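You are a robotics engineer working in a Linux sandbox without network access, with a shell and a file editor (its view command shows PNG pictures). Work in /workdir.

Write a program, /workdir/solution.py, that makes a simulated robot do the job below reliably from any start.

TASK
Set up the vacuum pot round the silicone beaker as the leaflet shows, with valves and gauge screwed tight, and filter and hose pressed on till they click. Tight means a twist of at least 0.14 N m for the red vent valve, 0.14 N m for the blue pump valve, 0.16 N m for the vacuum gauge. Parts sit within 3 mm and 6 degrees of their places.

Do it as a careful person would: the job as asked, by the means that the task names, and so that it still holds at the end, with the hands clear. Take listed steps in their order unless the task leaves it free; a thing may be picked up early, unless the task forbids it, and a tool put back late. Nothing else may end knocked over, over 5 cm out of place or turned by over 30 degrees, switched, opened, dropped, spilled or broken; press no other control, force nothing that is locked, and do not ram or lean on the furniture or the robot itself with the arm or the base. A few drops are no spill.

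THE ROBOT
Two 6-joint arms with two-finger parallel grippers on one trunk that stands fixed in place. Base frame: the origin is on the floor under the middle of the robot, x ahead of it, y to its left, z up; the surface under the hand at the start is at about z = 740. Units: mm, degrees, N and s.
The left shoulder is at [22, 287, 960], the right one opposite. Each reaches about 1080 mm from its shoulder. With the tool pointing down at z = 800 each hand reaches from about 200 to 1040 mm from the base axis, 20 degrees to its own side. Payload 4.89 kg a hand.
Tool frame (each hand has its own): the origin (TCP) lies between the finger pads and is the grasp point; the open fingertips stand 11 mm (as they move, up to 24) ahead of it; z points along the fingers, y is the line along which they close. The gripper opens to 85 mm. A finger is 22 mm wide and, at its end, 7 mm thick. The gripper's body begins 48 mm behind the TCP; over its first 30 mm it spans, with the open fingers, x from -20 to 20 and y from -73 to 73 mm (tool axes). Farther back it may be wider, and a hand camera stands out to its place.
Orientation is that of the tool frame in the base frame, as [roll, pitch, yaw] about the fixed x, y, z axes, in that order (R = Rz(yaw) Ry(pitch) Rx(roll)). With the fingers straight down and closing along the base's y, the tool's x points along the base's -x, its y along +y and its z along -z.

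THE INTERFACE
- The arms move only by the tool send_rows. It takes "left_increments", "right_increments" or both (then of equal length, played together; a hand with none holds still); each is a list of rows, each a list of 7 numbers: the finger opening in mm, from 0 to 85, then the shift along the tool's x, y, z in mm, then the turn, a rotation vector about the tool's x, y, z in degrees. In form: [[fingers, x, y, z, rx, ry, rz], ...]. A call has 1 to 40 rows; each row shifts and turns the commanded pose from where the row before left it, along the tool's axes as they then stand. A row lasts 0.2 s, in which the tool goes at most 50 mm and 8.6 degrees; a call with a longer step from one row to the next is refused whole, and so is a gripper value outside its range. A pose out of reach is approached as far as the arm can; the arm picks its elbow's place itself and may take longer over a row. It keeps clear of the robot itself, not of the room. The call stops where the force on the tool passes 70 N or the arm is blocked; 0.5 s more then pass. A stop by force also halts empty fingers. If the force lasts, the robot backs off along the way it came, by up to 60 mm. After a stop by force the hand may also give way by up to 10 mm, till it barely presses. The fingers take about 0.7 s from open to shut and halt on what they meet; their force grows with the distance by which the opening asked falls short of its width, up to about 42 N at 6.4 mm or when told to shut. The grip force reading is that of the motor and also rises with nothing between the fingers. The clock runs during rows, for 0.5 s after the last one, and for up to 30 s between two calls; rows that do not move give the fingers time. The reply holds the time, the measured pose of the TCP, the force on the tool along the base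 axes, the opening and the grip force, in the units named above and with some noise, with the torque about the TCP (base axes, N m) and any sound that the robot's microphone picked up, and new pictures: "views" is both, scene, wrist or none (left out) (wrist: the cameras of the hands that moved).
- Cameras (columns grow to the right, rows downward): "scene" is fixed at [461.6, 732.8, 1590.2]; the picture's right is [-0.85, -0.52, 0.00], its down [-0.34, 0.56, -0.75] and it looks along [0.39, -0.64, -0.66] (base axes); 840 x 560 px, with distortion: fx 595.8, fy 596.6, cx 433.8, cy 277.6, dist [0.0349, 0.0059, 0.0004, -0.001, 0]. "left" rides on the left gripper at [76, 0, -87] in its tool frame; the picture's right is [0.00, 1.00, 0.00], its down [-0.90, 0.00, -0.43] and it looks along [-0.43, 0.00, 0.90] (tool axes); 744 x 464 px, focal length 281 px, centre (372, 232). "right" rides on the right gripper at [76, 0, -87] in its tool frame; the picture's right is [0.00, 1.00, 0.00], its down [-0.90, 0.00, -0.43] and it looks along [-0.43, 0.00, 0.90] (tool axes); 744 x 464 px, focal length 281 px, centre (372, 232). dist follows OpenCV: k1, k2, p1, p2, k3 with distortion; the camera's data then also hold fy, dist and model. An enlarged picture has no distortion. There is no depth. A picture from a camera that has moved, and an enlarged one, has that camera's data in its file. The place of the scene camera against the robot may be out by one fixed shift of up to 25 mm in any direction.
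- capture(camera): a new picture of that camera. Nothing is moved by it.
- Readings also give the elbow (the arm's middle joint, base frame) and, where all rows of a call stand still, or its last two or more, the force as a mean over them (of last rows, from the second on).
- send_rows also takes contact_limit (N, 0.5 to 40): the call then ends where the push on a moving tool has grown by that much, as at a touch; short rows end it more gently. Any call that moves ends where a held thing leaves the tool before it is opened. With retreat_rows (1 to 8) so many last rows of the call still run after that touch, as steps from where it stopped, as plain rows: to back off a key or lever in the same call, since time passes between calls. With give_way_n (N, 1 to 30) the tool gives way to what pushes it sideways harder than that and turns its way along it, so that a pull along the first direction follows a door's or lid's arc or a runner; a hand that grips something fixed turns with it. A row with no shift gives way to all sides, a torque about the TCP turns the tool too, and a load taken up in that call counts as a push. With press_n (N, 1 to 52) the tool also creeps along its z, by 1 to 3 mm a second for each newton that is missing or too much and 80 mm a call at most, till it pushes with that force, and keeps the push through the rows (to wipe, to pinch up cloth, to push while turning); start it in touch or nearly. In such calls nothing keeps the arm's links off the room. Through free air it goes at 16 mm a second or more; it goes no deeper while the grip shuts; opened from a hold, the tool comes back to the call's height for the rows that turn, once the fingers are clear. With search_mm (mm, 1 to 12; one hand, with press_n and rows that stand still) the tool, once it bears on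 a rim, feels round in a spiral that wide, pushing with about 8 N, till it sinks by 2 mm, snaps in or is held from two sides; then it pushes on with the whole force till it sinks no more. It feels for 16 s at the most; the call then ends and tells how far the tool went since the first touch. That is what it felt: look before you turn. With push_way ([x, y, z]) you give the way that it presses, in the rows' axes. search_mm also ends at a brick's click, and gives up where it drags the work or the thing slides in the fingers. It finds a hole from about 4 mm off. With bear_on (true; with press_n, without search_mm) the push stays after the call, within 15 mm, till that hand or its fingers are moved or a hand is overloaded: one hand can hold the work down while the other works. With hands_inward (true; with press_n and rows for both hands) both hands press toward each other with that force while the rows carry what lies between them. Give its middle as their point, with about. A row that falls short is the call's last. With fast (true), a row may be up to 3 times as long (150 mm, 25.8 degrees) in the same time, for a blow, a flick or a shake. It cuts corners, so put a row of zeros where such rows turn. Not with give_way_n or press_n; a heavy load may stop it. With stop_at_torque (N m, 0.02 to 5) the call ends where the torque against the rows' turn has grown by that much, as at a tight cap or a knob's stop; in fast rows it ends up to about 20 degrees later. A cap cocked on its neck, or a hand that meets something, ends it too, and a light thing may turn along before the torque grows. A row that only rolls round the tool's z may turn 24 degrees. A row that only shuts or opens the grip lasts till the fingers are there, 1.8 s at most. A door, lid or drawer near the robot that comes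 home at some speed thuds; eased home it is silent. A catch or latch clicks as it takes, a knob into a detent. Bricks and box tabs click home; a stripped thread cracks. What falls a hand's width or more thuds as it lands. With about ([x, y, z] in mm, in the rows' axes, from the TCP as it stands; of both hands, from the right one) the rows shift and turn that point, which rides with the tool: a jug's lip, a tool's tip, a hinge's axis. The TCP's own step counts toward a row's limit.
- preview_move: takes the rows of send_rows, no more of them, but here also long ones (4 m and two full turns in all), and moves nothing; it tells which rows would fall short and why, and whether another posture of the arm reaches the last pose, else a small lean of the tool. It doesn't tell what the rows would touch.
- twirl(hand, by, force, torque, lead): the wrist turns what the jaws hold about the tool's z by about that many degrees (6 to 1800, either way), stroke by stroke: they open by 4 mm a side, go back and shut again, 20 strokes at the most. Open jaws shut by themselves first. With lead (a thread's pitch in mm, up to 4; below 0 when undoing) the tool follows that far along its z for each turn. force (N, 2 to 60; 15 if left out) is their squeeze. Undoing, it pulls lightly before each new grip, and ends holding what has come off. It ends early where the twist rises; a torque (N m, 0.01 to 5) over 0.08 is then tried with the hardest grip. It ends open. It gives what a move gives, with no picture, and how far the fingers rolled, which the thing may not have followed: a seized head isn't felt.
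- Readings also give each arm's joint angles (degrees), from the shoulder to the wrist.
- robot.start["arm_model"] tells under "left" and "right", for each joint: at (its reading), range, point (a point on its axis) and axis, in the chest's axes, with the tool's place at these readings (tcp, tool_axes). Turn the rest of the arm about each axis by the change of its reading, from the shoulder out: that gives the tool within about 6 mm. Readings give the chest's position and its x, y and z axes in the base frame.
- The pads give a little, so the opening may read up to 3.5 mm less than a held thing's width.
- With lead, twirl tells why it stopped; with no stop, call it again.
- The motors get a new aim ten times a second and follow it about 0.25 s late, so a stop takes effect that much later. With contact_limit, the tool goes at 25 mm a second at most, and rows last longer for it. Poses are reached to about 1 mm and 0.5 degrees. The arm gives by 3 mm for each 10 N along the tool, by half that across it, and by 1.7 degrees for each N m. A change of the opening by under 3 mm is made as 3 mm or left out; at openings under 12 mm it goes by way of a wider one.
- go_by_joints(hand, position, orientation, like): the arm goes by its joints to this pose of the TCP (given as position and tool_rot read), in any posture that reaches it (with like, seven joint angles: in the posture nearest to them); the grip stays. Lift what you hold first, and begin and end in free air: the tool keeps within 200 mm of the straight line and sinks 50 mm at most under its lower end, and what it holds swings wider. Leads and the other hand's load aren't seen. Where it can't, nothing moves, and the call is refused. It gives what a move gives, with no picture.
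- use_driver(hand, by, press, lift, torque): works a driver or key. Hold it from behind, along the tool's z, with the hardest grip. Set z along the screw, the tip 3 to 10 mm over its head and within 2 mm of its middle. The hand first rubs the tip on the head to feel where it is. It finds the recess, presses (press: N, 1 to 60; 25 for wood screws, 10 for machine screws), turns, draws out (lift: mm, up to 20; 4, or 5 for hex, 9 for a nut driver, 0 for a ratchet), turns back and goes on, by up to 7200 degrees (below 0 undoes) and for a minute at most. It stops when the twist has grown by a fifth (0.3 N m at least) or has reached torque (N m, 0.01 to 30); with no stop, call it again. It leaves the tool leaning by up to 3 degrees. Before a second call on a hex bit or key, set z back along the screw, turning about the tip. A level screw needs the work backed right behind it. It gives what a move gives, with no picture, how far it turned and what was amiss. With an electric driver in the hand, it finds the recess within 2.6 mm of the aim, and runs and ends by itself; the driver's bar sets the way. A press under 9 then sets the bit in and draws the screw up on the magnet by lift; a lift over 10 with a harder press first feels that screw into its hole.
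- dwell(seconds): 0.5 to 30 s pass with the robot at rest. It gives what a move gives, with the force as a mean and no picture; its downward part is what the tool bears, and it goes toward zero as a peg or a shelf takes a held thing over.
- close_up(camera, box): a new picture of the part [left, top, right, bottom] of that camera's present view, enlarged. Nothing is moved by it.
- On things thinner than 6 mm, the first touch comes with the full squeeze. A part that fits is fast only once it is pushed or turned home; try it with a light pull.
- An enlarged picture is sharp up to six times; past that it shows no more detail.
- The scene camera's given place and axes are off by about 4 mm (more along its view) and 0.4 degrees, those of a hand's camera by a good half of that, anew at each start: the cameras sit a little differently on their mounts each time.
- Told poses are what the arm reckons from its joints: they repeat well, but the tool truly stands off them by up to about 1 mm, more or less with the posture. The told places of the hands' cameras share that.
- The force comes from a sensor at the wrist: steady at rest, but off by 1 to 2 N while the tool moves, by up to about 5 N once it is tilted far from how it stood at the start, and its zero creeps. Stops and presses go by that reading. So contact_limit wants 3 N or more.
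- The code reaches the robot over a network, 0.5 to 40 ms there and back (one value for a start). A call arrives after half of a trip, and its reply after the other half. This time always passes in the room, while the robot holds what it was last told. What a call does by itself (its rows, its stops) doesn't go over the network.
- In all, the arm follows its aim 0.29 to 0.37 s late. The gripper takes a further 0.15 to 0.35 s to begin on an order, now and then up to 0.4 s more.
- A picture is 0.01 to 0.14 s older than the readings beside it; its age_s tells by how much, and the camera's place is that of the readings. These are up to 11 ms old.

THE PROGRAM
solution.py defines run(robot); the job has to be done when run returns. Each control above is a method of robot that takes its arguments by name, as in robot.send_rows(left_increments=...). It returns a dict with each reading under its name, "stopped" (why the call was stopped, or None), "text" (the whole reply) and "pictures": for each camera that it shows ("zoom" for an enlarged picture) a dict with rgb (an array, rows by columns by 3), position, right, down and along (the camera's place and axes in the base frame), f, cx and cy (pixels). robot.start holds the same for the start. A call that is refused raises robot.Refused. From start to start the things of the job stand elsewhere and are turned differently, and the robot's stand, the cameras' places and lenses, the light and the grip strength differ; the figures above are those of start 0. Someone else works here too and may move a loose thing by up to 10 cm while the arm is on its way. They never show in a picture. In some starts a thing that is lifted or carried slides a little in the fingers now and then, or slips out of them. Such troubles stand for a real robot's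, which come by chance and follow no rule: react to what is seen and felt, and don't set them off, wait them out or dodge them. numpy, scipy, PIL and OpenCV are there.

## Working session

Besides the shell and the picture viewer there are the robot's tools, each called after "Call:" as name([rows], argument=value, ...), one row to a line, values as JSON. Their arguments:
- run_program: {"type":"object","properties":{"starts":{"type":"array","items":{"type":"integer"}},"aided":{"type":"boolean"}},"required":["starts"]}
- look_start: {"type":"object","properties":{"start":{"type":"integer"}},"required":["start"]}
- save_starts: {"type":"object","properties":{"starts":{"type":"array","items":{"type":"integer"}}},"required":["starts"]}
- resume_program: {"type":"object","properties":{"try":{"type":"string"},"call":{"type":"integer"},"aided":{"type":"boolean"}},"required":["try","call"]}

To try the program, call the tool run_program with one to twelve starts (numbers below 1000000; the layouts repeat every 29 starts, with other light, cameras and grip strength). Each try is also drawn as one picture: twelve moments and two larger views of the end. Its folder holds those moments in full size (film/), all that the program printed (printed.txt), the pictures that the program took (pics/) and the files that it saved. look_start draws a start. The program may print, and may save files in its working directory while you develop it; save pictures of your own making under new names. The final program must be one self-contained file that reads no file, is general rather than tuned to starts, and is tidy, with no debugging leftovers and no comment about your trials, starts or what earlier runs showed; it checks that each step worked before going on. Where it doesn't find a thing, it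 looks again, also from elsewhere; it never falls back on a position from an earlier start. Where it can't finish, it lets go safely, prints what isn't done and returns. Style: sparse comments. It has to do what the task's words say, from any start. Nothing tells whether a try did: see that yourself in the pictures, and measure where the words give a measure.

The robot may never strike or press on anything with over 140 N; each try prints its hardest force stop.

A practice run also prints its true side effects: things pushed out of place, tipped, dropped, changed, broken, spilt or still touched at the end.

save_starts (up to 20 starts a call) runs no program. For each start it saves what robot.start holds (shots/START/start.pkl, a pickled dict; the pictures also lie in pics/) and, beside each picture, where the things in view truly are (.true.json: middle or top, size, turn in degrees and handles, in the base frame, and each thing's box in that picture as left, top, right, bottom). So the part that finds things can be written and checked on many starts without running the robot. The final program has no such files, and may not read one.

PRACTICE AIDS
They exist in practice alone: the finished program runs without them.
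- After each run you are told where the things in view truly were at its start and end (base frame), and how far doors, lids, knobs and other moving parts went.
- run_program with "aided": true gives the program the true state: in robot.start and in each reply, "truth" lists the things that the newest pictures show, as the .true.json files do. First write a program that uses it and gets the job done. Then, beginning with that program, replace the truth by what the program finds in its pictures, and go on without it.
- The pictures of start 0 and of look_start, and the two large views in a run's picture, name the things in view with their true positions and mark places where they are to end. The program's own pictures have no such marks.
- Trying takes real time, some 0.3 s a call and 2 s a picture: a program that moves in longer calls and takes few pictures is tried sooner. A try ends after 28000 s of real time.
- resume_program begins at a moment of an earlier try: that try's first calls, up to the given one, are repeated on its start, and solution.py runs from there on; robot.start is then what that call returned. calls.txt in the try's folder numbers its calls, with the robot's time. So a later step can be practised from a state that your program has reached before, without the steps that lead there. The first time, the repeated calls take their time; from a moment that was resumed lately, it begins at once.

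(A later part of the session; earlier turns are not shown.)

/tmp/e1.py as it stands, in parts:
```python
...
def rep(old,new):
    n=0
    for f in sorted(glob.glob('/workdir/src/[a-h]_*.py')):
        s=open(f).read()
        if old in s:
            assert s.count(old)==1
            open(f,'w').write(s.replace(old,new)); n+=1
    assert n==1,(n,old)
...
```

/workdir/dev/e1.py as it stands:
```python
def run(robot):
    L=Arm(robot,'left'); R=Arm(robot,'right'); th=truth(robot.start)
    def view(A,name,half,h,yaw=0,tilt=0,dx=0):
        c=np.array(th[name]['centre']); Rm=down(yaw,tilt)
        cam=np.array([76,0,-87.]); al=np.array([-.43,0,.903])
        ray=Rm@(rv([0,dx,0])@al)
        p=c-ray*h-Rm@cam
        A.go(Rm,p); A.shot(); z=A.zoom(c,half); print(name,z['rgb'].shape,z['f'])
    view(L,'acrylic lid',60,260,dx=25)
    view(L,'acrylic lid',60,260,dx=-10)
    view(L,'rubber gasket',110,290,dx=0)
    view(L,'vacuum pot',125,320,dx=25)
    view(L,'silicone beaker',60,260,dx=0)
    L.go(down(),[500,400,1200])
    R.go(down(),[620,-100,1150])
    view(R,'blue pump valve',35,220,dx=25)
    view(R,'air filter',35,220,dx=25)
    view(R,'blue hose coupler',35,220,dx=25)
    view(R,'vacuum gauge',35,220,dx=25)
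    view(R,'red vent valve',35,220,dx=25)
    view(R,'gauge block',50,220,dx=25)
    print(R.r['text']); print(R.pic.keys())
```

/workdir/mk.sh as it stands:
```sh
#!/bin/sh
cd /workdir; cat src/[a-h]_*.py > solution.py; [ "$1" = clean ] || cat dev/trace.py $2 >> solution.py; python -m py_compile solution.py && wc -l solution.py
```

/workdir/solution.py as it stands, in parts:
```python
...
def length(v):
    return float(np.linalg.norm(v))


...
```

View /workdir/v/a.png

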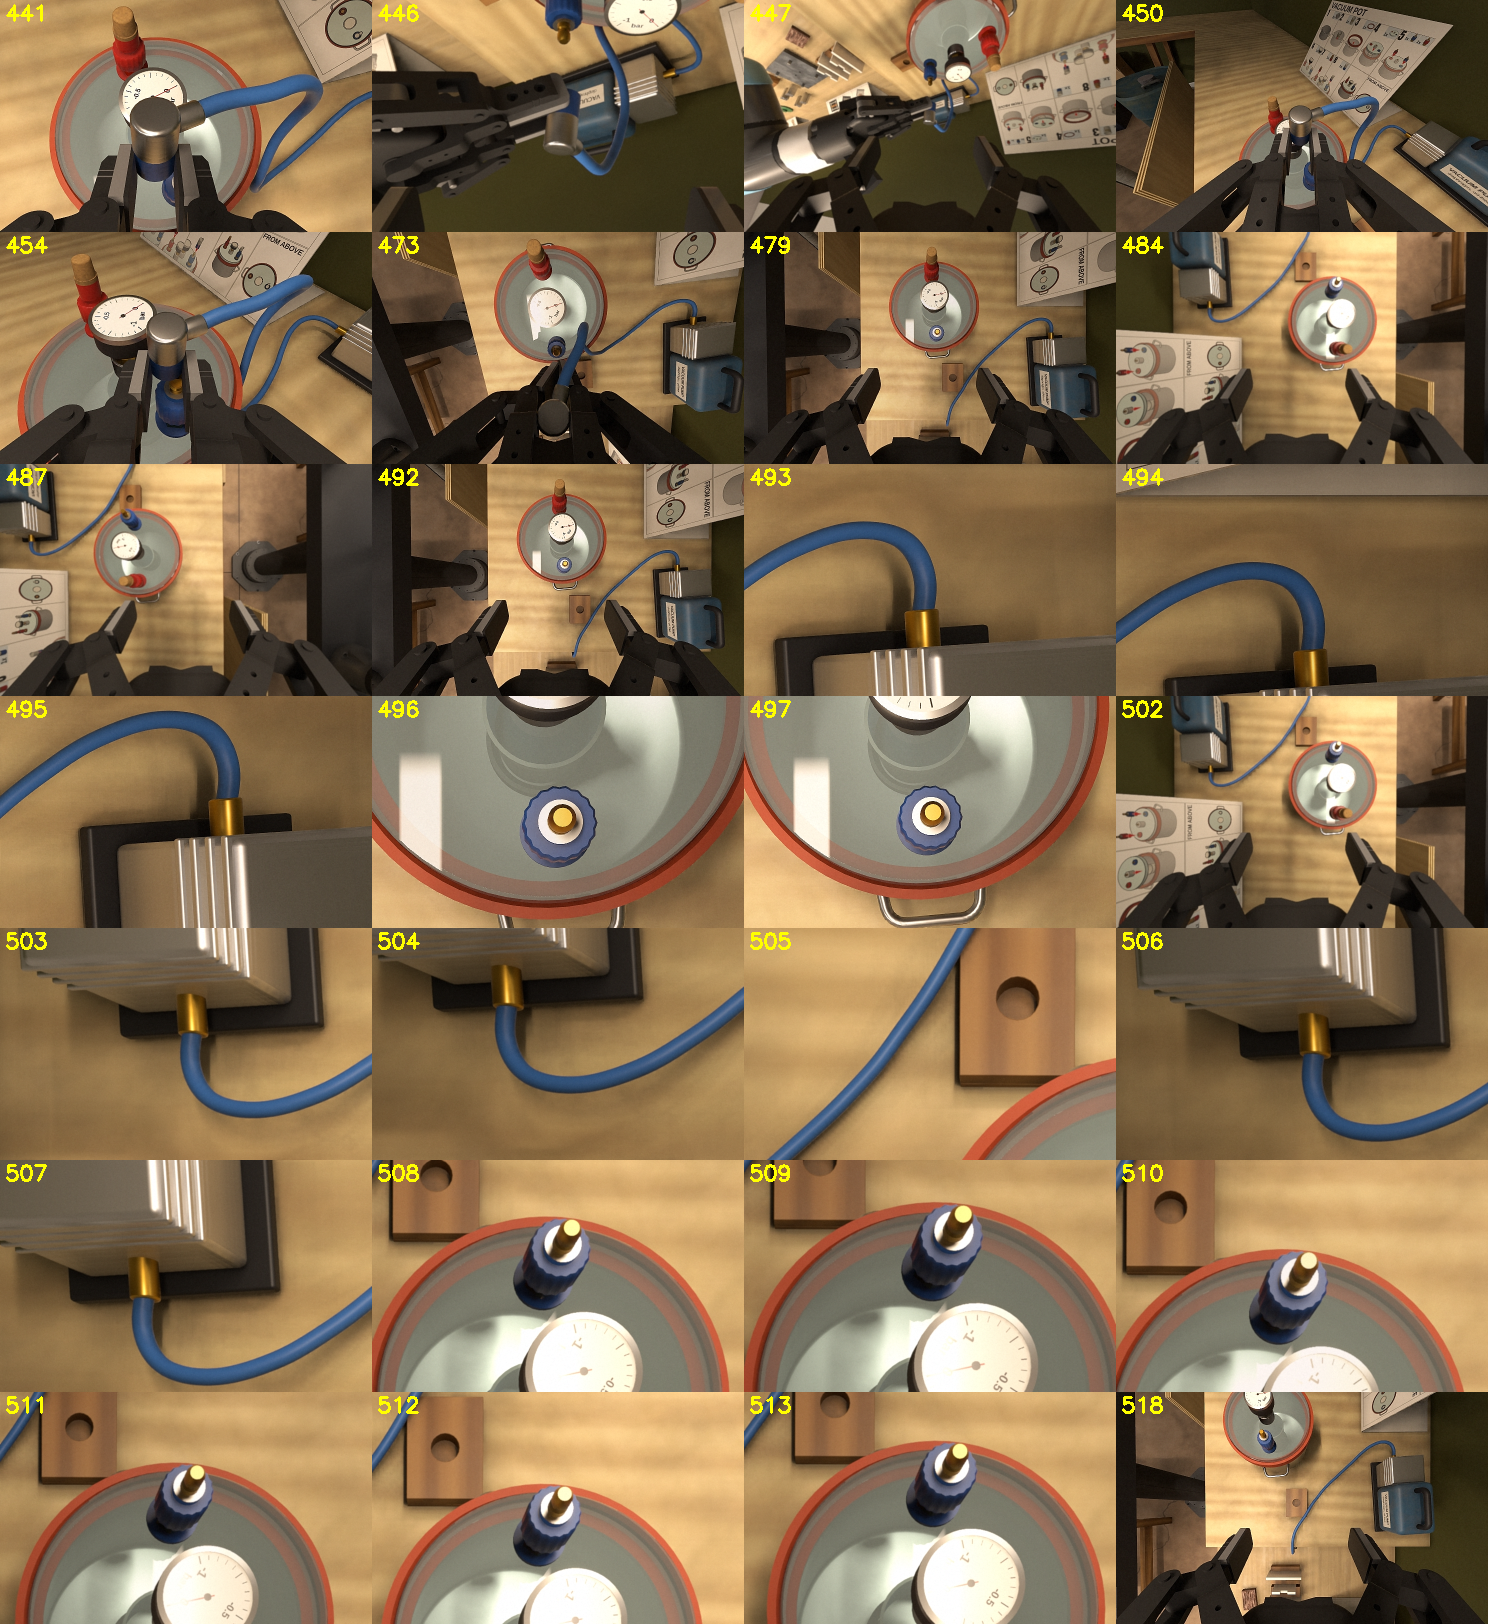

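```bash
cd /workdir && python - <<'EOF'
import sys; sys.path.insert(0,'/tmp')
from e1 import rep
rep("if length(shift) < 1.9 and abs(yaw) < 3.5:","if length(shift) < 1.6 and abs(yaw) < 3.5:")
EOF
./mk.sh clean; python dev/unused.py; diff /tmp/solution_058.py solution.py
```

```text
2535 solution.py
undefined set()
long lines []
961c961
<             for _ in range(4):
---
>             for _ in range(4 if radius_of(name) > 80 else 10):
967a968,976
> def spread_out(name, poses, most):
>     """The first few of the poses at each place."""
>     places = []
>     for T in poses:
>         if sum(length(middle_of(name, T) - place) < 2.5 * radius_of(name) for place in places) < most:
>             places.append(middle_of(name, T))
>             yield T
> 
> 
1250c1259
<         return self.fit_fallen(views, name, islice(possible, 16))
---
>         return self.fit_fallen(views, name, islice(spread_out(name, possible, 16 if radius_of(name) > 80 else 4), 24))
1903,1907c1912,1919
<         if not fits or fits[0].score < LIKELY:
<             return best([])
<         around = points_round(name, fits[0].pose, 25)
<         views = [camera.look(around) for camera, _ in islice(self.views_near(fits[0].pose[:2, 3]), 3)]
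<         return best(scene.fit_fallen(views, name, [fit.pose for fit in fits[:4]]))
---
>         found, likely = best([]), [fit.pose for fit in fits if fit.score > LIKELY]
>         for T in islice(spread_out(name, likely, 1), 3):
>             views = [camera.look(points_round(name, T, 25)) for camera, _ in islice(self.views_near(T[:2, 3]), 3)]
>             there = [fit.pose for fit in fits if length(middle_of(name, fit.pose) - middle_of(name, T)) < 2.5 * radius_of(name)]
>             found = best([found, *scene.fit_fallen(views, name, there[:4])])
>             if found.score > (SURE + CLEAR) / 2:
>                 break
>         return found
2441c2453
<             if length(shift) < 1.9 and abs(yaw) < 3.5:
---
>             if length(shift) < 1.6 and abs(yaw) < 3.5:
```

Call:
run_program(starts=[1055,1056,1057,1058,1059,1060,1061,1062,1063,1064,1065,1066], aided=false)

```text
start 1055: the program ran to its end; ended at 1020 s after 521 calls; force stops 0; side effects: none; picture: runs/060_start1055/film.png
truly, at the start (base frame, mm): vacuum pot middle [670.0, 39.0, 929.0], turned 95.0 degrees; silicone beaker middle [666.0, -156.0, 918.0], turned 73.0 degrees; rubber gasket middle [890.0, 270.0, 887.0], turned -90.0 degrees; acrylic lid middle [642.0, 311.0, 899.0], turned 130.0 degrees; red vent valve middle [815.0, -259.0, 891.0], turned -173.0 degrees; blue pump valve middle [586.0, -250.0, 891.0], turned -177.0 degrees; vacuum gauge middle [933.0, -110.0, 897.0], turned -99.0 degrees; air filter middle [909.0, 11.0, 887.0], turned 92.0 degrees; blue hose coupler middle [890.0, -243.0, 887.0], turned 130.0 degrees
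truly, at the end (base frame, mm): vacuum pot middle [670.0, 39.0, 929.0], turned 95.0 degrees; silicone beaker middle [671.0, 39.0, 926.0], turned 73.0 degrees; rubber gasket middle [672.0, 38.0, 982.0], turned -88.0 degrees; acrylic lid middle [671.0, 39.0, 1005.0], turned -85.0 degrees; red vent valve middle [666.0, 99.0, 1029.0], turned -98.0 degrees; blue pump valve middle [677.0, -20.0, 1029.0], turned -160.0 degrees; vacuum gauge middle [671.0, 39.0, 1038.0], turned -73.0 degrees; air filter middle [666.0, 99.0, 1059.0], turned 179.0 degrees; blue hose coupler middle [682.0, -20.0, 1059.0], turned -85.0 degrees
red valve: the red valve has moved
coupler: no clear way for the right arm

start 1056: the program ran to its end; ended at 1141 s after 589 calls; force stops 0; side effects: none; picture: runs/060_start1056/film.png
truly, at the start (base frame, mm): vacuum pot middle [807.0, 85.0, 929.0], turned 91.0 degrees; silicone beaker middle [661.0, -118.0, 918.0], turned 179.0 degrees; rubber gasket middle [940.0, 320.0, 887.0], turned -90.0 degrees; acrylic lid middle [696.0, 366.0, 899.0], turned -60.0 degrees; red vent valve middle [635.0, -211.0, 891.0], turned -160.0 degrees; blue pump valve middle [661.0, 21.0, 891.0], turned 121.0 degrees; vacuum gauge middle [755.0, -156.0, 897.0], turned -170.0 degrees; air filter middle [927.0, -163.0, 887.0], turned 70.0 degrees; blue hose coupler middle [962.0, -83.0, 888.0], turned 97.0 degrees; gauge block middle [855.0, -120.0, 885.0], turned -90.0 degrees
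truly, at the end (base frame, mm): vacuum pot middle [807.0, 85.0, 929.0], turned 91.0 degrees; silicone beaker middle [806.0, 85.0, 926.0], turned 180.0 degrees; rubber gasket middle [807.0, 84.0, 982.0], turned -89.0 degrees; acrylic lid middle [808.0, 84.0, 1005.0], turned -89.0 degrees; red vent valve middle [807.0, 144.0, 1029.0], turned -173.0 degrees; blue pump valve middle [809.0, 24.0, 1029.0], turned 170.0 degrees; vacuum gauge middle [808.0, 84.0, 1038.0], turned -161.0 degrees; air filter middle [807.0, 144.0, 1059.0], turned 63.0 degrees; blue hose coupler middle [815.0, 24.0, 1059.0], turned -87.0 degrees; gauge block middle [855.0, -120.0, 885.0], turned -90.0 degrees
gasket: the gasket has moved
filter: the filter now lies where it is easier to take

start 1057: the program ran to its end; ended at 1501 s after 803 calls; force stops 0; side effects: none; picture: runs/060_start1057/film.png
truly, at the start (base frame, mm): vacuum pot middle [724.0, 61.0, 929.0], turned -89.0 degrees; silicone beaker middle [630.0, -121.0, 918.0], turned -165.0 degrees; rubber gasket middle [876.0, 363.0, 887.0], turned -83.0 degrees; acrylic lid middle [649.0, 302.0, 899.0], turned 87.0 degrees; red vent valve middle [724.0, -183.0, 891.0], turned -43.0 degrees; blue pump valve middle [568.0, 148.0, 891.0], turned 22.0 degrees; vacuum gauge middle [923.0, -190.0, 897.0], turned 137.0 degrees; air filter middle [559.0, -186.0, 887.0], turned -20.0 degrees; blue hose coupler middle [618.0, -199.0, 888.0], turned -21.0 degrees; gauge block middle [805.0, -120.0, 885.0], turned -90.0 degrees
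truly, at the end (base frame, mm): vacuum pot middle [724.0, 61.0, 929.0], turned -89.0 degrees; silicone beaker middle [724.0, 62.0, 926.0], turned -160.0 degrees; rubber gasket middle [724.0, 62.0, 982.0], turned -83.0 degrees; acrylic lid middle [724.0, 62.0, 1005.0], turned -88.0 degrees; red vent valve middle [722.0, 122.0, 1029.0], turned -85.0 degrees; blue pump valve middle [727.0, 2.0, 1029.0], turned 78.0 degrees; vacuum gauge middle [724.0, 62.0, 1038.0], turned 148.0 degrees; air filter middle [722.0, 122.0, 1059.0], turned -160.0 degrees; blue hose coupler middle [732.0, 2.0, 1059.0], turned -90.0 degrees; gauge block middle [806.0, -121.0, 885.0], turned -90.0 degrees
gasket: the grip on the gasket has the wrong width
coupler: no way to put the coupler on
coupler: something is in the fingers' way
coupler: something is in the fingers' way
coupler: something is in the fingers' way
coupler: something is in the fingers' way
coupler: the coupler has moved
coupler: the coupler is gone from its place
coupler: the coupler has moved
coupler: the coupler has moved
coupler: the coupler has moved
coupler: the coupler has moved
coupler: the coupler is gone from its place
coupler: the coupler has moved
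coupler: something is in the fingers' way
coupler: something is in the fingers' way

start 1058: the program ran to its end; ended at 992 s after 493 calls; force stops 0; side effects: none; picture: runs/060_start1058/film.png
truly, at the start (base frame, mm): vacuum pot middle [725.0, 80.0, 929.0], turned -90.0 degrees; silicone beaker middle [709.0, -118.0, 918.0], turned -6.0 degrees; rubber gasket middle [890.0, 320.0, 887.0], turned -90.0 degrees; acrylic lid middle [663.0, 350.0, 899.0], turned 1.0 degrees; red vent valve middle [557.0, -168.0, 891.0], turned 120.0 degrees; blue pump valve middle [555.0, -221.0, 891.0], turned -36.0 degrees; vacuum gauge middle [899.0, -94.0, 897.0], turned 164.0 degrees; air filter middle [709.0, -194.0, 887.0], turned -113.0 degrees; blue hose coupler middle [597.0, 4.0, 887.0], turned -41.0 degrees
truly, at the end (base frame, mm): vacuum pot middle [725.0, 80.0, 929.0], turned -90.0 degrees; silicone beaker middle [727.0, 80.0, 926.0], turned -1.0 degrees; rubber gasket middle [726.0, 79.0, 982.0], turned -86.0 degrees; acrylic lid middle [725.0, 80.0, 1005.0], turned -90.0 degrees; red vent valve middle [725.0, 140.0, 1029.0], turned -175.0 degrees; blue pump valve middle [724.0, 20.0, 1029.0], turned -61.0 degrees; vacuum gauge middle [725.0, 80.0, 1038.0], turned 173.0 degrees; air filter middle [725.0, 140.0, 1059.0], turned 166.0 degrees; blue hose coupler middle [730.0, 20.0, 1059.0], turned -91.0 degrees
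beaker: the beaker has moved
lid: the left arm stopped: stopped in row 23 (left hand): the held thing left the tool; the commanded pose is now the measured one

start 1059: the program ran to its end; ended at 1372 s after 703 calls; force stops 0; side effects: none; picture: runs/060_start1059/film.png
truly, at the start (base frame, mm): vacuum pot middle [745.0, 75.0, 929.0], turned -93.0 degrees; silicone beaker middle [692.0, -157.0, 918.0], turned -142.0 degrees; rubber gasket middle [890.0, 320.0, 887.0], turned -90.0 degrees; acrylic lid middle [656.0, 339.0, 899.0], turned -37.0 degrees; red vent valve middle [606.0, 158.0, 891.0], turned 6.0 degrees; blue pump valve middle [607.0, 29.0, 891.0], turned 74.0 degrees; vacuum gauge middle [894.0, -180.0, 897.0], turned 115.0 degrees; air filter middle [581.0, -156.0, 887.0], turned -95.0 degrees; blue hose coupler middle [959.0, -44.0, 887.0], turned -40.0 degrees; gauge block middle [805.0, -120.0, 885.0], turned -90.0 degrees
truly, at the end (base frame, mm): vacuum pot middle [745.0, 74.0, 929.0], turned -94.0 degrees; silicone beaker middle [746.0, 73.0, 926.0], turned -143.0 degrees; rubber gasket middle [743.0, 73.0, 982.0], turned -95.0 degrees; acrylic lid middle [743.0, 74.0, 1005.0], turned -96.0 degrees; red vent valve middle [750.0, 134.0, 1029.0], turned 60.0 degrees; blue pump valve middle [736.0, 15.0, 1029.0], turned -176.0 degrees; vacuum gauge middle [743.0, 74.0, 1038.0], turned 125.0 degrees; air filter middle [750.0, 134.0, 1059.0], turned -31.0 degrees; blue hose coupler middle [740.0, 19.0, 1059.0], turned -41.0 degrees; gauge block middle [815.0, -130.0, 885.0], turned -95.0 degrees
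filter: the right arm stopped: stopped in row 12 (right hand): the held thing left the tool; the commanded pose is now the measured one
coupler: the right arm stopped: stopped in row 21 (right hand): the held thing left the tool; the commanded pose is now the measured one
coupler: the coupler has moved
coupler: something is in the fingers' way
coupler: something is in the fingers' way
coupler: something is in the fingers' way
coupler: something is in the fingers' way
coupler: something is in the fingers' way
coupler: something is in the fingers' way
coupler: something is in the fingers' way
coupler: something is in the fingers' way
coupler: something is in the fingers' way
coupler: something is in the fingers' way
coupler: the coupler now lies where it is easier to take

start 1060: the program ran to its end; ended at 930 s after 451 calls; force stops 0; side effects: none; picture: runs/060_start1060/film.png
truly, at the start (base frame, mm): vacuum pot middle [718.0, 180.0, 929.0], turned -93.0 degrees; silicone beaker middle [639.0, 8.0, 918.0], turned 10.0 degrees; rubber gasket middle [936.0, 388.0, 887.0], turned -89.0 degrees; acrylic lid middle [715.0, 424.0, 899.0], turned 98.0 degrees; red vent valve middle [713.0, 3.0, 891.0], turned 80.0 degrees; blue pump valve middle [758.0, -71.0, 891.0], turned -128.0 degrees; vacuum gauge middle [863.0, 81.0, 897.0], turned -139.0 degrees; air filter middle [758.0, -152.0, 887.0], turned 124.0 degrees; blue hose coupler middle [690.0, -137.0, 887.0], turned 102.0 degrees
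truly, at the end (base frame, mm): vacuum pot middle [718.0, 180.0, 929.0], turned -93.0 degrees; silicone beaker middle [717.0, 181.0, 926.0], turned 10.0 degrees; rubber gasket middle [717.0, 181.0, 982.0], turned -90.0 degrees; acrylic lid middle [716.0, 180.0, 1005.0], turned -92.0 degrees; red vent valve middle [718.0, 240.0, 1029.0], turned 178.0 degrees; blue pump valve middle [713.0, 120.0, 1029.0], turned -169.0 degrees; vacuum gauge middle [716.0, 180.0, 1038.0], turned -128.0 degrees; air filter middle [718.0, 240.0, 1059.0], turned 171.0 degrees; blue hose coupler middle [718.0, 121.0, 1059.0], turned -82.0 degrees

start 1061: the program ran to its end; ended at 998 s after 498 calls; force stops 0; side effects: none; picture: runs/060_start1061/film.png
truly, at the start (base frame, mm): vacuum pot middle [736.0, 67.0, 929.0], turned -95.0 degrees; silicone beaker middle [598.0, -140.0, 918.0], turned -132.0 degrees; rubber gasket middle [889.0, 336.0, 887.0], turned -90.0 degrees; acrylic lid middle [648.0, 367.0, 899.0], turned -154.0 degrees; red vent valve middle [797.0, -236.0, 891.0], turned -59.0 degrees; blue pump valve middle [599.0, 120.0, 891.0], turned -143.0 degrees; vacuum gauge middle [881.0, -204.0, 897.0], turned -104.0 degrees; air filter middle [680.0, -121.0, 887.0], turned -45.0 degrees; blue hose coupler middle [873.0, -79.0, 888.0], turned 9.0 degrees
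truly, at the end (base frame, mm): vacuum pot middle [736.0, 67.0, 929.0], turned -95.0 degrees; silicone beaker middle [736.0, 68.0, 926.0], turned -128.0 degrees; rubber gasket middle [736.0, 69.0, 982.0], turned -92.0 degrees; acrylic lid middle [737.0, 68.0, 1005.0], turned -95.0 degrees; red vent valve middle [742.0, 128.0, 1029.0], turned -112.0 degrees; blue pump valve middle [732.0, 8.0, 1029.0], turned 174.0 degrees; vacuum gauge middle [737.0, 68.0, 1038.0], turned -97.0 degrees; air filter middle [742.0, 128.0, 1059.0], turned 171.0 degrees; blue hose coupler middle [738.0, 8.0, 1059.0], turned -95.0 degrees; blue vacuum hose middle [836.0, -9.0, 927.0]
blue valve: the blue valve now lies where it is easier to take
blue valve: the blue valve has moved

start 1062: the program ran to its end; ended at 1896 s after 924 calls; force stops 0; side effects: none; picture: runs/060_start1062/film.png
truly, at the start (base frame, mm): vacuum pot middle [737.0, 23.0, 929.0], turned -97.0 degrees; silicone beaker middle [804.0, -270.0, 918.0], turned -75.0 degrees; rubber gasket middle [890.0, 270.0, 887.0], turned -90.0 degrees; acrylic lid middle [645.0, 313.0, 899.0], turned 36.0 degrees; red vent valve middle [605.0, 92.0, 891.0], turned -88.0 degrees; blue pump valve middle [574.0, -265.0, 891.0], turned 176.0 degrees; vacuum gauge middle [711.0, -165.0, 897.0], turned -87.0 degrees; air filter middle [653.0, -219.0, 887.0], turned 115.0 degrees; blue hose coupler middle [582.0, -86.0, 888.0], turned -20.0 degrees; gauge block middle [805.0, -170.0, 885.0], turned -90.0 degrees; blue vacuum hose middle [842.0, -46.0, 890.0]
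truly, at the end (base frame, mm): vacuum pot middle [737.0, 23.0, 929.0], turned -97.0 degrees; silicone beaker middle [738.0, 23.0, 926.0], turned -75.0 degrees; rubber gasket middle [737.0, 22.0, 982.0], turned -90.0 degrees; acrylic lid middle [737.0, 24.0, 1005.0], turned -96.0 degrees; red vent valve middle [744.0, 83.0, 1029.0], turned 172.0 degrees; blue pump valve middle [731.0, -36.0, 1029.0], turned -176.0 degrees; vacuum gauge middle [737.0, 24.0, 1038.0], turned -74.0 degrees; air filter middle [744.0, 83.0, 1059.0], turned 61.0 degrees; blue hose coupler middle [661.0, -208.0, 892.0], turned -108.0 degrees; gauge block middle [846.0, -221.0, 885.0], turned -71.0 degrees; blue vacuum hose middle [869.0, -94.0, 894.0]
coupler: the coupler has moved
coupler: the coupler has moved
coupler: the right arm stopped: stopped in row 7 (right hand): the held thing left the tool; the commanded pose is now the measured one
coupler: the coupler has moved
coupler: no clear way for the right arm
coupler: the coupler doesn't go on
coupler: the grip on the coupler has the wrong width
coupler: no clear way for the left arm
coupler: something is in the fingers' way
coupler: something is in the fingers' way
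coupler: no clear way for the right arm
coupler: something is in the fingers' way
coupler: the grip on the coupler has the wrong width
coupler: something is in the fingers' way
Stopped, as something is in the fingers' way. Not done: coupler.

start 1063: the program ran to its end; ended at 1176 s after 614 calls; force stops 0; side effects: none; picture: runs/060_start1063/film.png
truly, at the start (base frame, mm): vacuum pot middle [705.0, 84.0, 929.0], turned -93.0 degrees; silicone beaker middle [649.0, -98.0, 918.0], turned -41.0 degrees; rubber gasket middle [890.0, 320.0, 887.0], turned -90.0 degrees; acrylic lid middle [652.0, 403.0, 899.0], turned -35.0 degrees; red vent valve middle [795.0, -210.0, 891.0], turned 105.0 degrees; blue pump valve middle [739.0, -130.0, 891.0], turned 97.0 degrees; vacuum gauge middle [594.0, -200.0, 897.0], turned 124.0 degrees; air filter middle [666.0, -193.0, 887.0], turned 7.0 degrees; blue hose coupler middle [909.0, -175.0, 886.0], turned -61.0 degrees; gauge block middle [805.0, -120.0, 885.0], turned -90.0 degrees
truly, at the end (base frame, mm): vacuum pot middle [705.0, 84.0, 929.0], turned -93.0 degrees; silicone beaker middle [704.0, 85.0, 926.0], turned -41.0 degrees; rubber gasket middle [703.0, 85.0, 982.0], turned -92.0 degrees; acrylic lid middle [703.0, 84.0, 1005.0], turned -94.0 degrees; red vent valve middle [707.0, 144.0, 1029.0], turned -178.0 degrees; blue pump valve middle [699.0, 24.0, 1029.0], turned -179.0 degrees; vacuum gauge middle [703.0, 84.0, 1038.0], turned 134.0 degrees; air filter middle [707.0, 144.0, 1059.0], turned 164.0 degrees; blue hose coupler middle [705.0, 24.0, 1059.0], turned -92.0 degrees; gauge block middle [805.0, -120.0, 885.0], turned -90.0 degrees
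gasket: the gasket has left the fingers
coupler: the coupler has moved
coupler: the coupler has moved
coupler: the coupler hasn't clicked
coupler: the coupler doesn't sit right

start 1064: the program ran to its end; ended at 1098 s after 532 calls; force stops 0; side effects: none; picture: runs/060_start1064/film.png
truly, at the start (base frame, mm): vacuum pot middle [783.0, 33.0, 929.0], turned -87.0 degrees; silicone beaker middle [630.0, 100.0, 918.0], turned 32.0 degrees; rubber gasket middle [936.0, 279.0, 887.0], turned -92.0 degrees; acrylic lid middle [683.0, 295.0, 899.0], turned 171.0 degrees; red vent valve middle [777.0, -177.0, 891.0], turned -137.0 degrees; blue pump valve middle [688.0, -210.0, 891.0], turned 73.0 degrees; vacuum gauge middle [862.0, -222.0, 897.0], turned 98.0 degrees; air filter middle [931.0, -215.0, 887.0], turned 3.0 degrees; blue hose coupler middle [714.0, -143.0, 887.0], turned 135.0 degrees; gauge block middle [855.0, -170.0, 885.0], turned -90.0 degrees; long mould wall middle [806.0, -430.0, 777.0], turned 0.0 degrees
truly, at the end (base frame, mm): vacuum pot middle [783.0, 33.0, 929.0], turned -87.0 degrees; silicone beaker middle [784.0, 34.0, 926.0], turned 30.0 degrees; rubber gasket middle [782.0, 33.0, 982.0], turned -87.0 degrees; acrylic lid middle [781.0, 33.0, 1005.0], turned -87.0 degrees; red vent valve middle [778.0, 93.0, 1029.0], turned -99.0 degrees; blue pump valve middle [785.0, -27.0, 1029.0], turned -172.0 degrees; vacuum gauge middle [781.0, 33.0, 1038.0], turned 105.0 degrees; air filter middle [778.0, 93.0, 1059.0], turned 107.0 degrees; blue hose coupler middle [790.0, -27.0, 1059.0], turned -86.0 degrees; gauge block middle [855.0, -170.0, 885.0], turned -90.0 degrees; long mould wall middle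 [806.0, -430.0, 777.0], turned 0.0 degrees
gasket: the left arm stopped: stopped in row 16 (left hand): the held thing left the tool; the commanded pose is now the measured one
gasket: the gasket now lies where it is easier to take
filter: the right arm stopped: stopped in row 7 (right hand): the held thing left the tool; the commanded pose is now the measured one

start 1065: the program ran to its end; ended at 951 s after 471 calls; force stops 0; side effects: none; picture: runs/060_start1065/film.png
truly, at the start (base frame, mm): vacuum pot middle [775.0, 30.0, 929.0], turned -90.0 degrees; silicone beaker middle [634.0, -18.0, 918.0], turned -86.0 degrees; rubber gasket middle [927.0, 286.0, 887.0], turned -90.0 degrees; acrylic lid middle [718.0, 272.0, 899.0], turned -176.0 degrees; red vent valve middle [791.0, -218.0, 891.0], turned -83.0 degrees; blue pump valve middle [634.0, 58.0, 891.0], turned 27.0 degrees; vacuum gauge middle [640.0, -92.0, 897.0], turned 174.0 degrees; air filter middle [718.0, -202.0, 887.0], turned -4.0 degrees; blue hose coupler middle [935.0, -69.0, 887.0], turned -102.0 degrees; gauge block middle [855.0, -170.0, 885.0], turned -90.0 degrees
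truly, at the end (base frame, mm): vacuum pot middle [775.0, 30.0, 929.0], turned -90.0 degrees; silicone beaker middle [776.0, 30.0, 926.0], turned -86.0 degrees; rubber gasket middle [775.0, 29.0, 982.0], turned -88.0 degrees; acrylic lid middle [775.0, 30.0, 1005.0], turned -90.0 degrees; red vent valve middle [776.0, 90.0, 1029.0], turned -176.0 degrees; blue pump valve middle [775.0, -30.0, 1029.0], turned -76.0 degrees; vacuum gauge middle [775.0, 30.0, 1038.0], turned -177.0 degrees; air filter middle [776.0, 90.0, 1059.0], turned 180.0 degrees; blue hose coupler middle [781.0, -31.0, 1059.0], turned -100.0 degrees; gauge block middle [855.0, -170.0, 885.0], turned -90.0 degrees

start 1066: the program ran to its end; ended at 1112 s after 526 calls; force stops 0; side effects: none; picture: runs/060_start1066/film.png
truly, at the start (base frame, mm): vacuum pot middle [715.0, 24.0, 929.0], turned -90.0 degrees; silicone beaker middle [790.0, -291.0, 918.0], turned -19.0 degrees; rubber gasket middle [890.0, 270.0, 887.0], turned -90.0 degrees; acrylic lid middle [667.0, 413.0, 899.0], turned -9.0 degrees; red vent valve middle [576.0, -51.0, 891.0], turned 177.0 degrees; blue pump valve middle [669.0, -172.0, 891.0], turned -35.0 degrees; vacuum gauge middle [743.0, -172.0, 897.0], turned -108.0 degrees; air filter middle [839.0, -54.0, 887.0], turned -128.0 degrees; blue hose coupler middle [598.0, -186.0, 887.0], turned 19.0 degrees; gauge block middle [785.0, -157.0, 885.0], turned -85.0 degrees
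truly, at the end (base frame, mm): vacuum pot middle [715.0, 24.0, 929.0], turned -90.0 degrees; silicone beaker middle [714.0, 24.0, 926.0], turned -24.0 degrees; rubber gasket middle [715.0, 23.0, 982.0], turned -89.0 degrees; acrylic lid middle [715.0, 25.0, 1005.0], turned -90.0 degrees; red vent valve middle [715.0, 85.0, 1029.0], turned -99.0 degrees; blue pump valve middle [715.0, -35.0, 1029.0], turned -116.0 degrees; vacuum gauge middle [715.0, 25.0, 1038.0], turned -98.0 degrees; air filter middle [715.0, 85.0, 1059.0], turned -175.0 degrees; blue hose coupler middle [719.0, -32.0, 1059.0], turned -54.0 degrees; gauge block middle [794.0, -172.0, 885.0], turned -78.0 degrees; blue vacuum hose middle [880.0, 44.0, 944.0]
red valve: no clear way for the left arm
red valve: the red valve now lies where it is easier to take
red valve: the red valve has moved
coupler: the right arm stopped: stopped in row 10 (right hand): the held thing left the tool; the commanded pose is now the measured one
```

```bash
cd /workdir && cmp solution.py runs/060_start1066/solution.py && echo same && grep -c "trace\|pickle\|truth\|open(" solution.py; python - <<'EOF'
import cv2,numpy as np
ims=[cv2.imread(f'runs/060_start{s}/film.png')[600:] for s in (1062,1063,1059)]
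cv2.imwrite('v/end.png',np.vstack(ims))
EOF
```

```text
same
0
```

View /workdir/v/end.png

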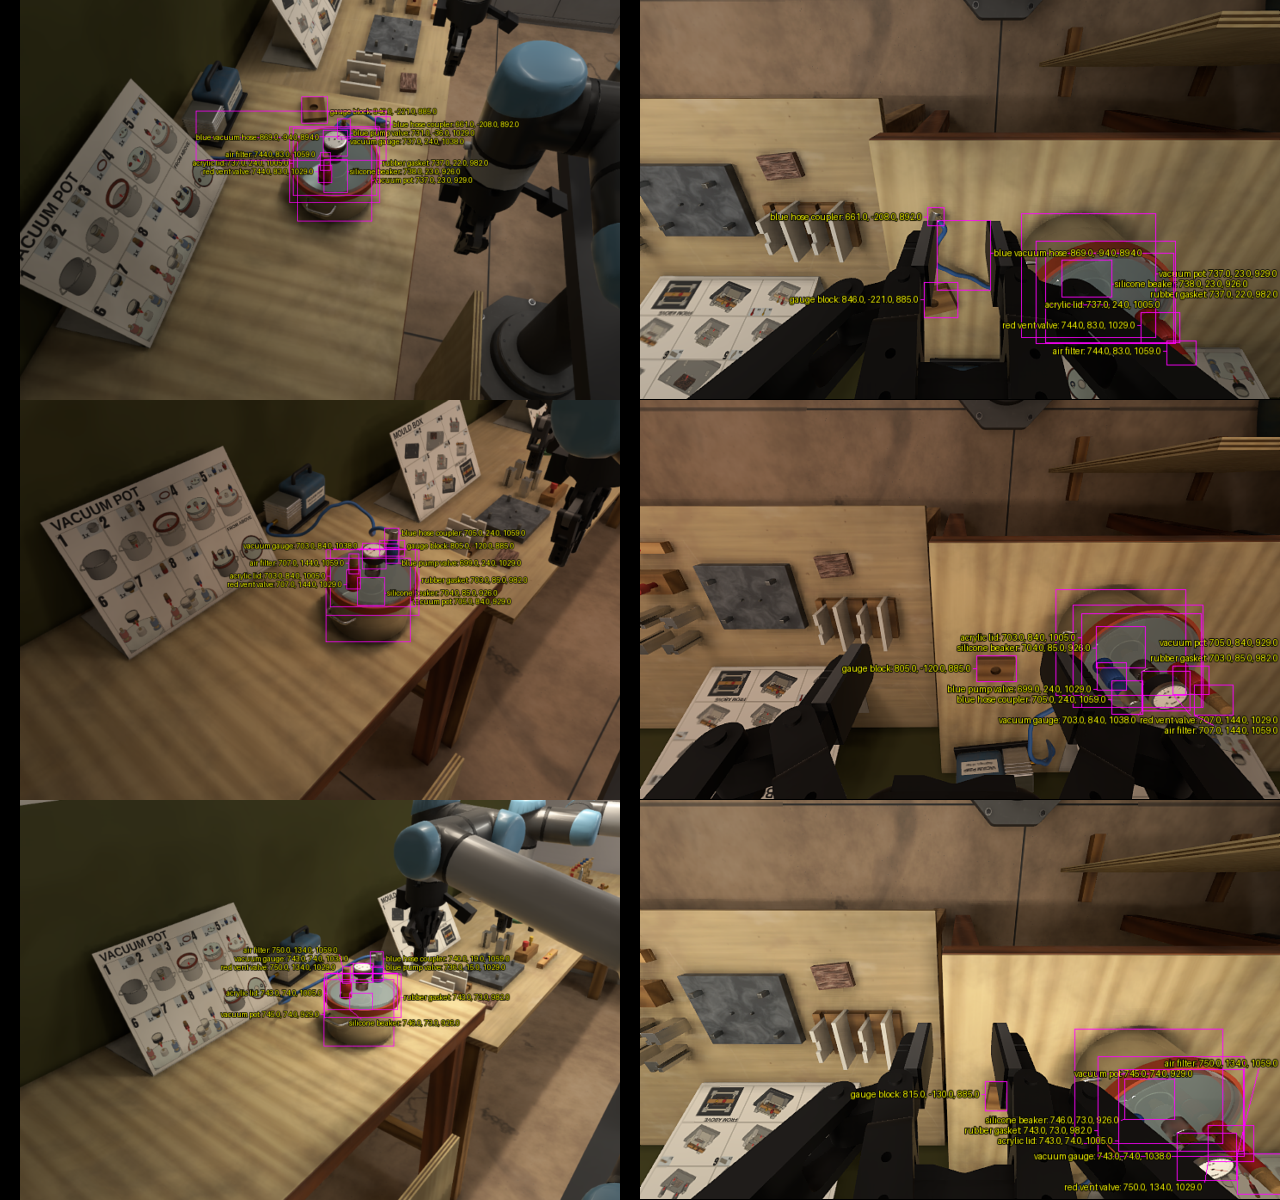

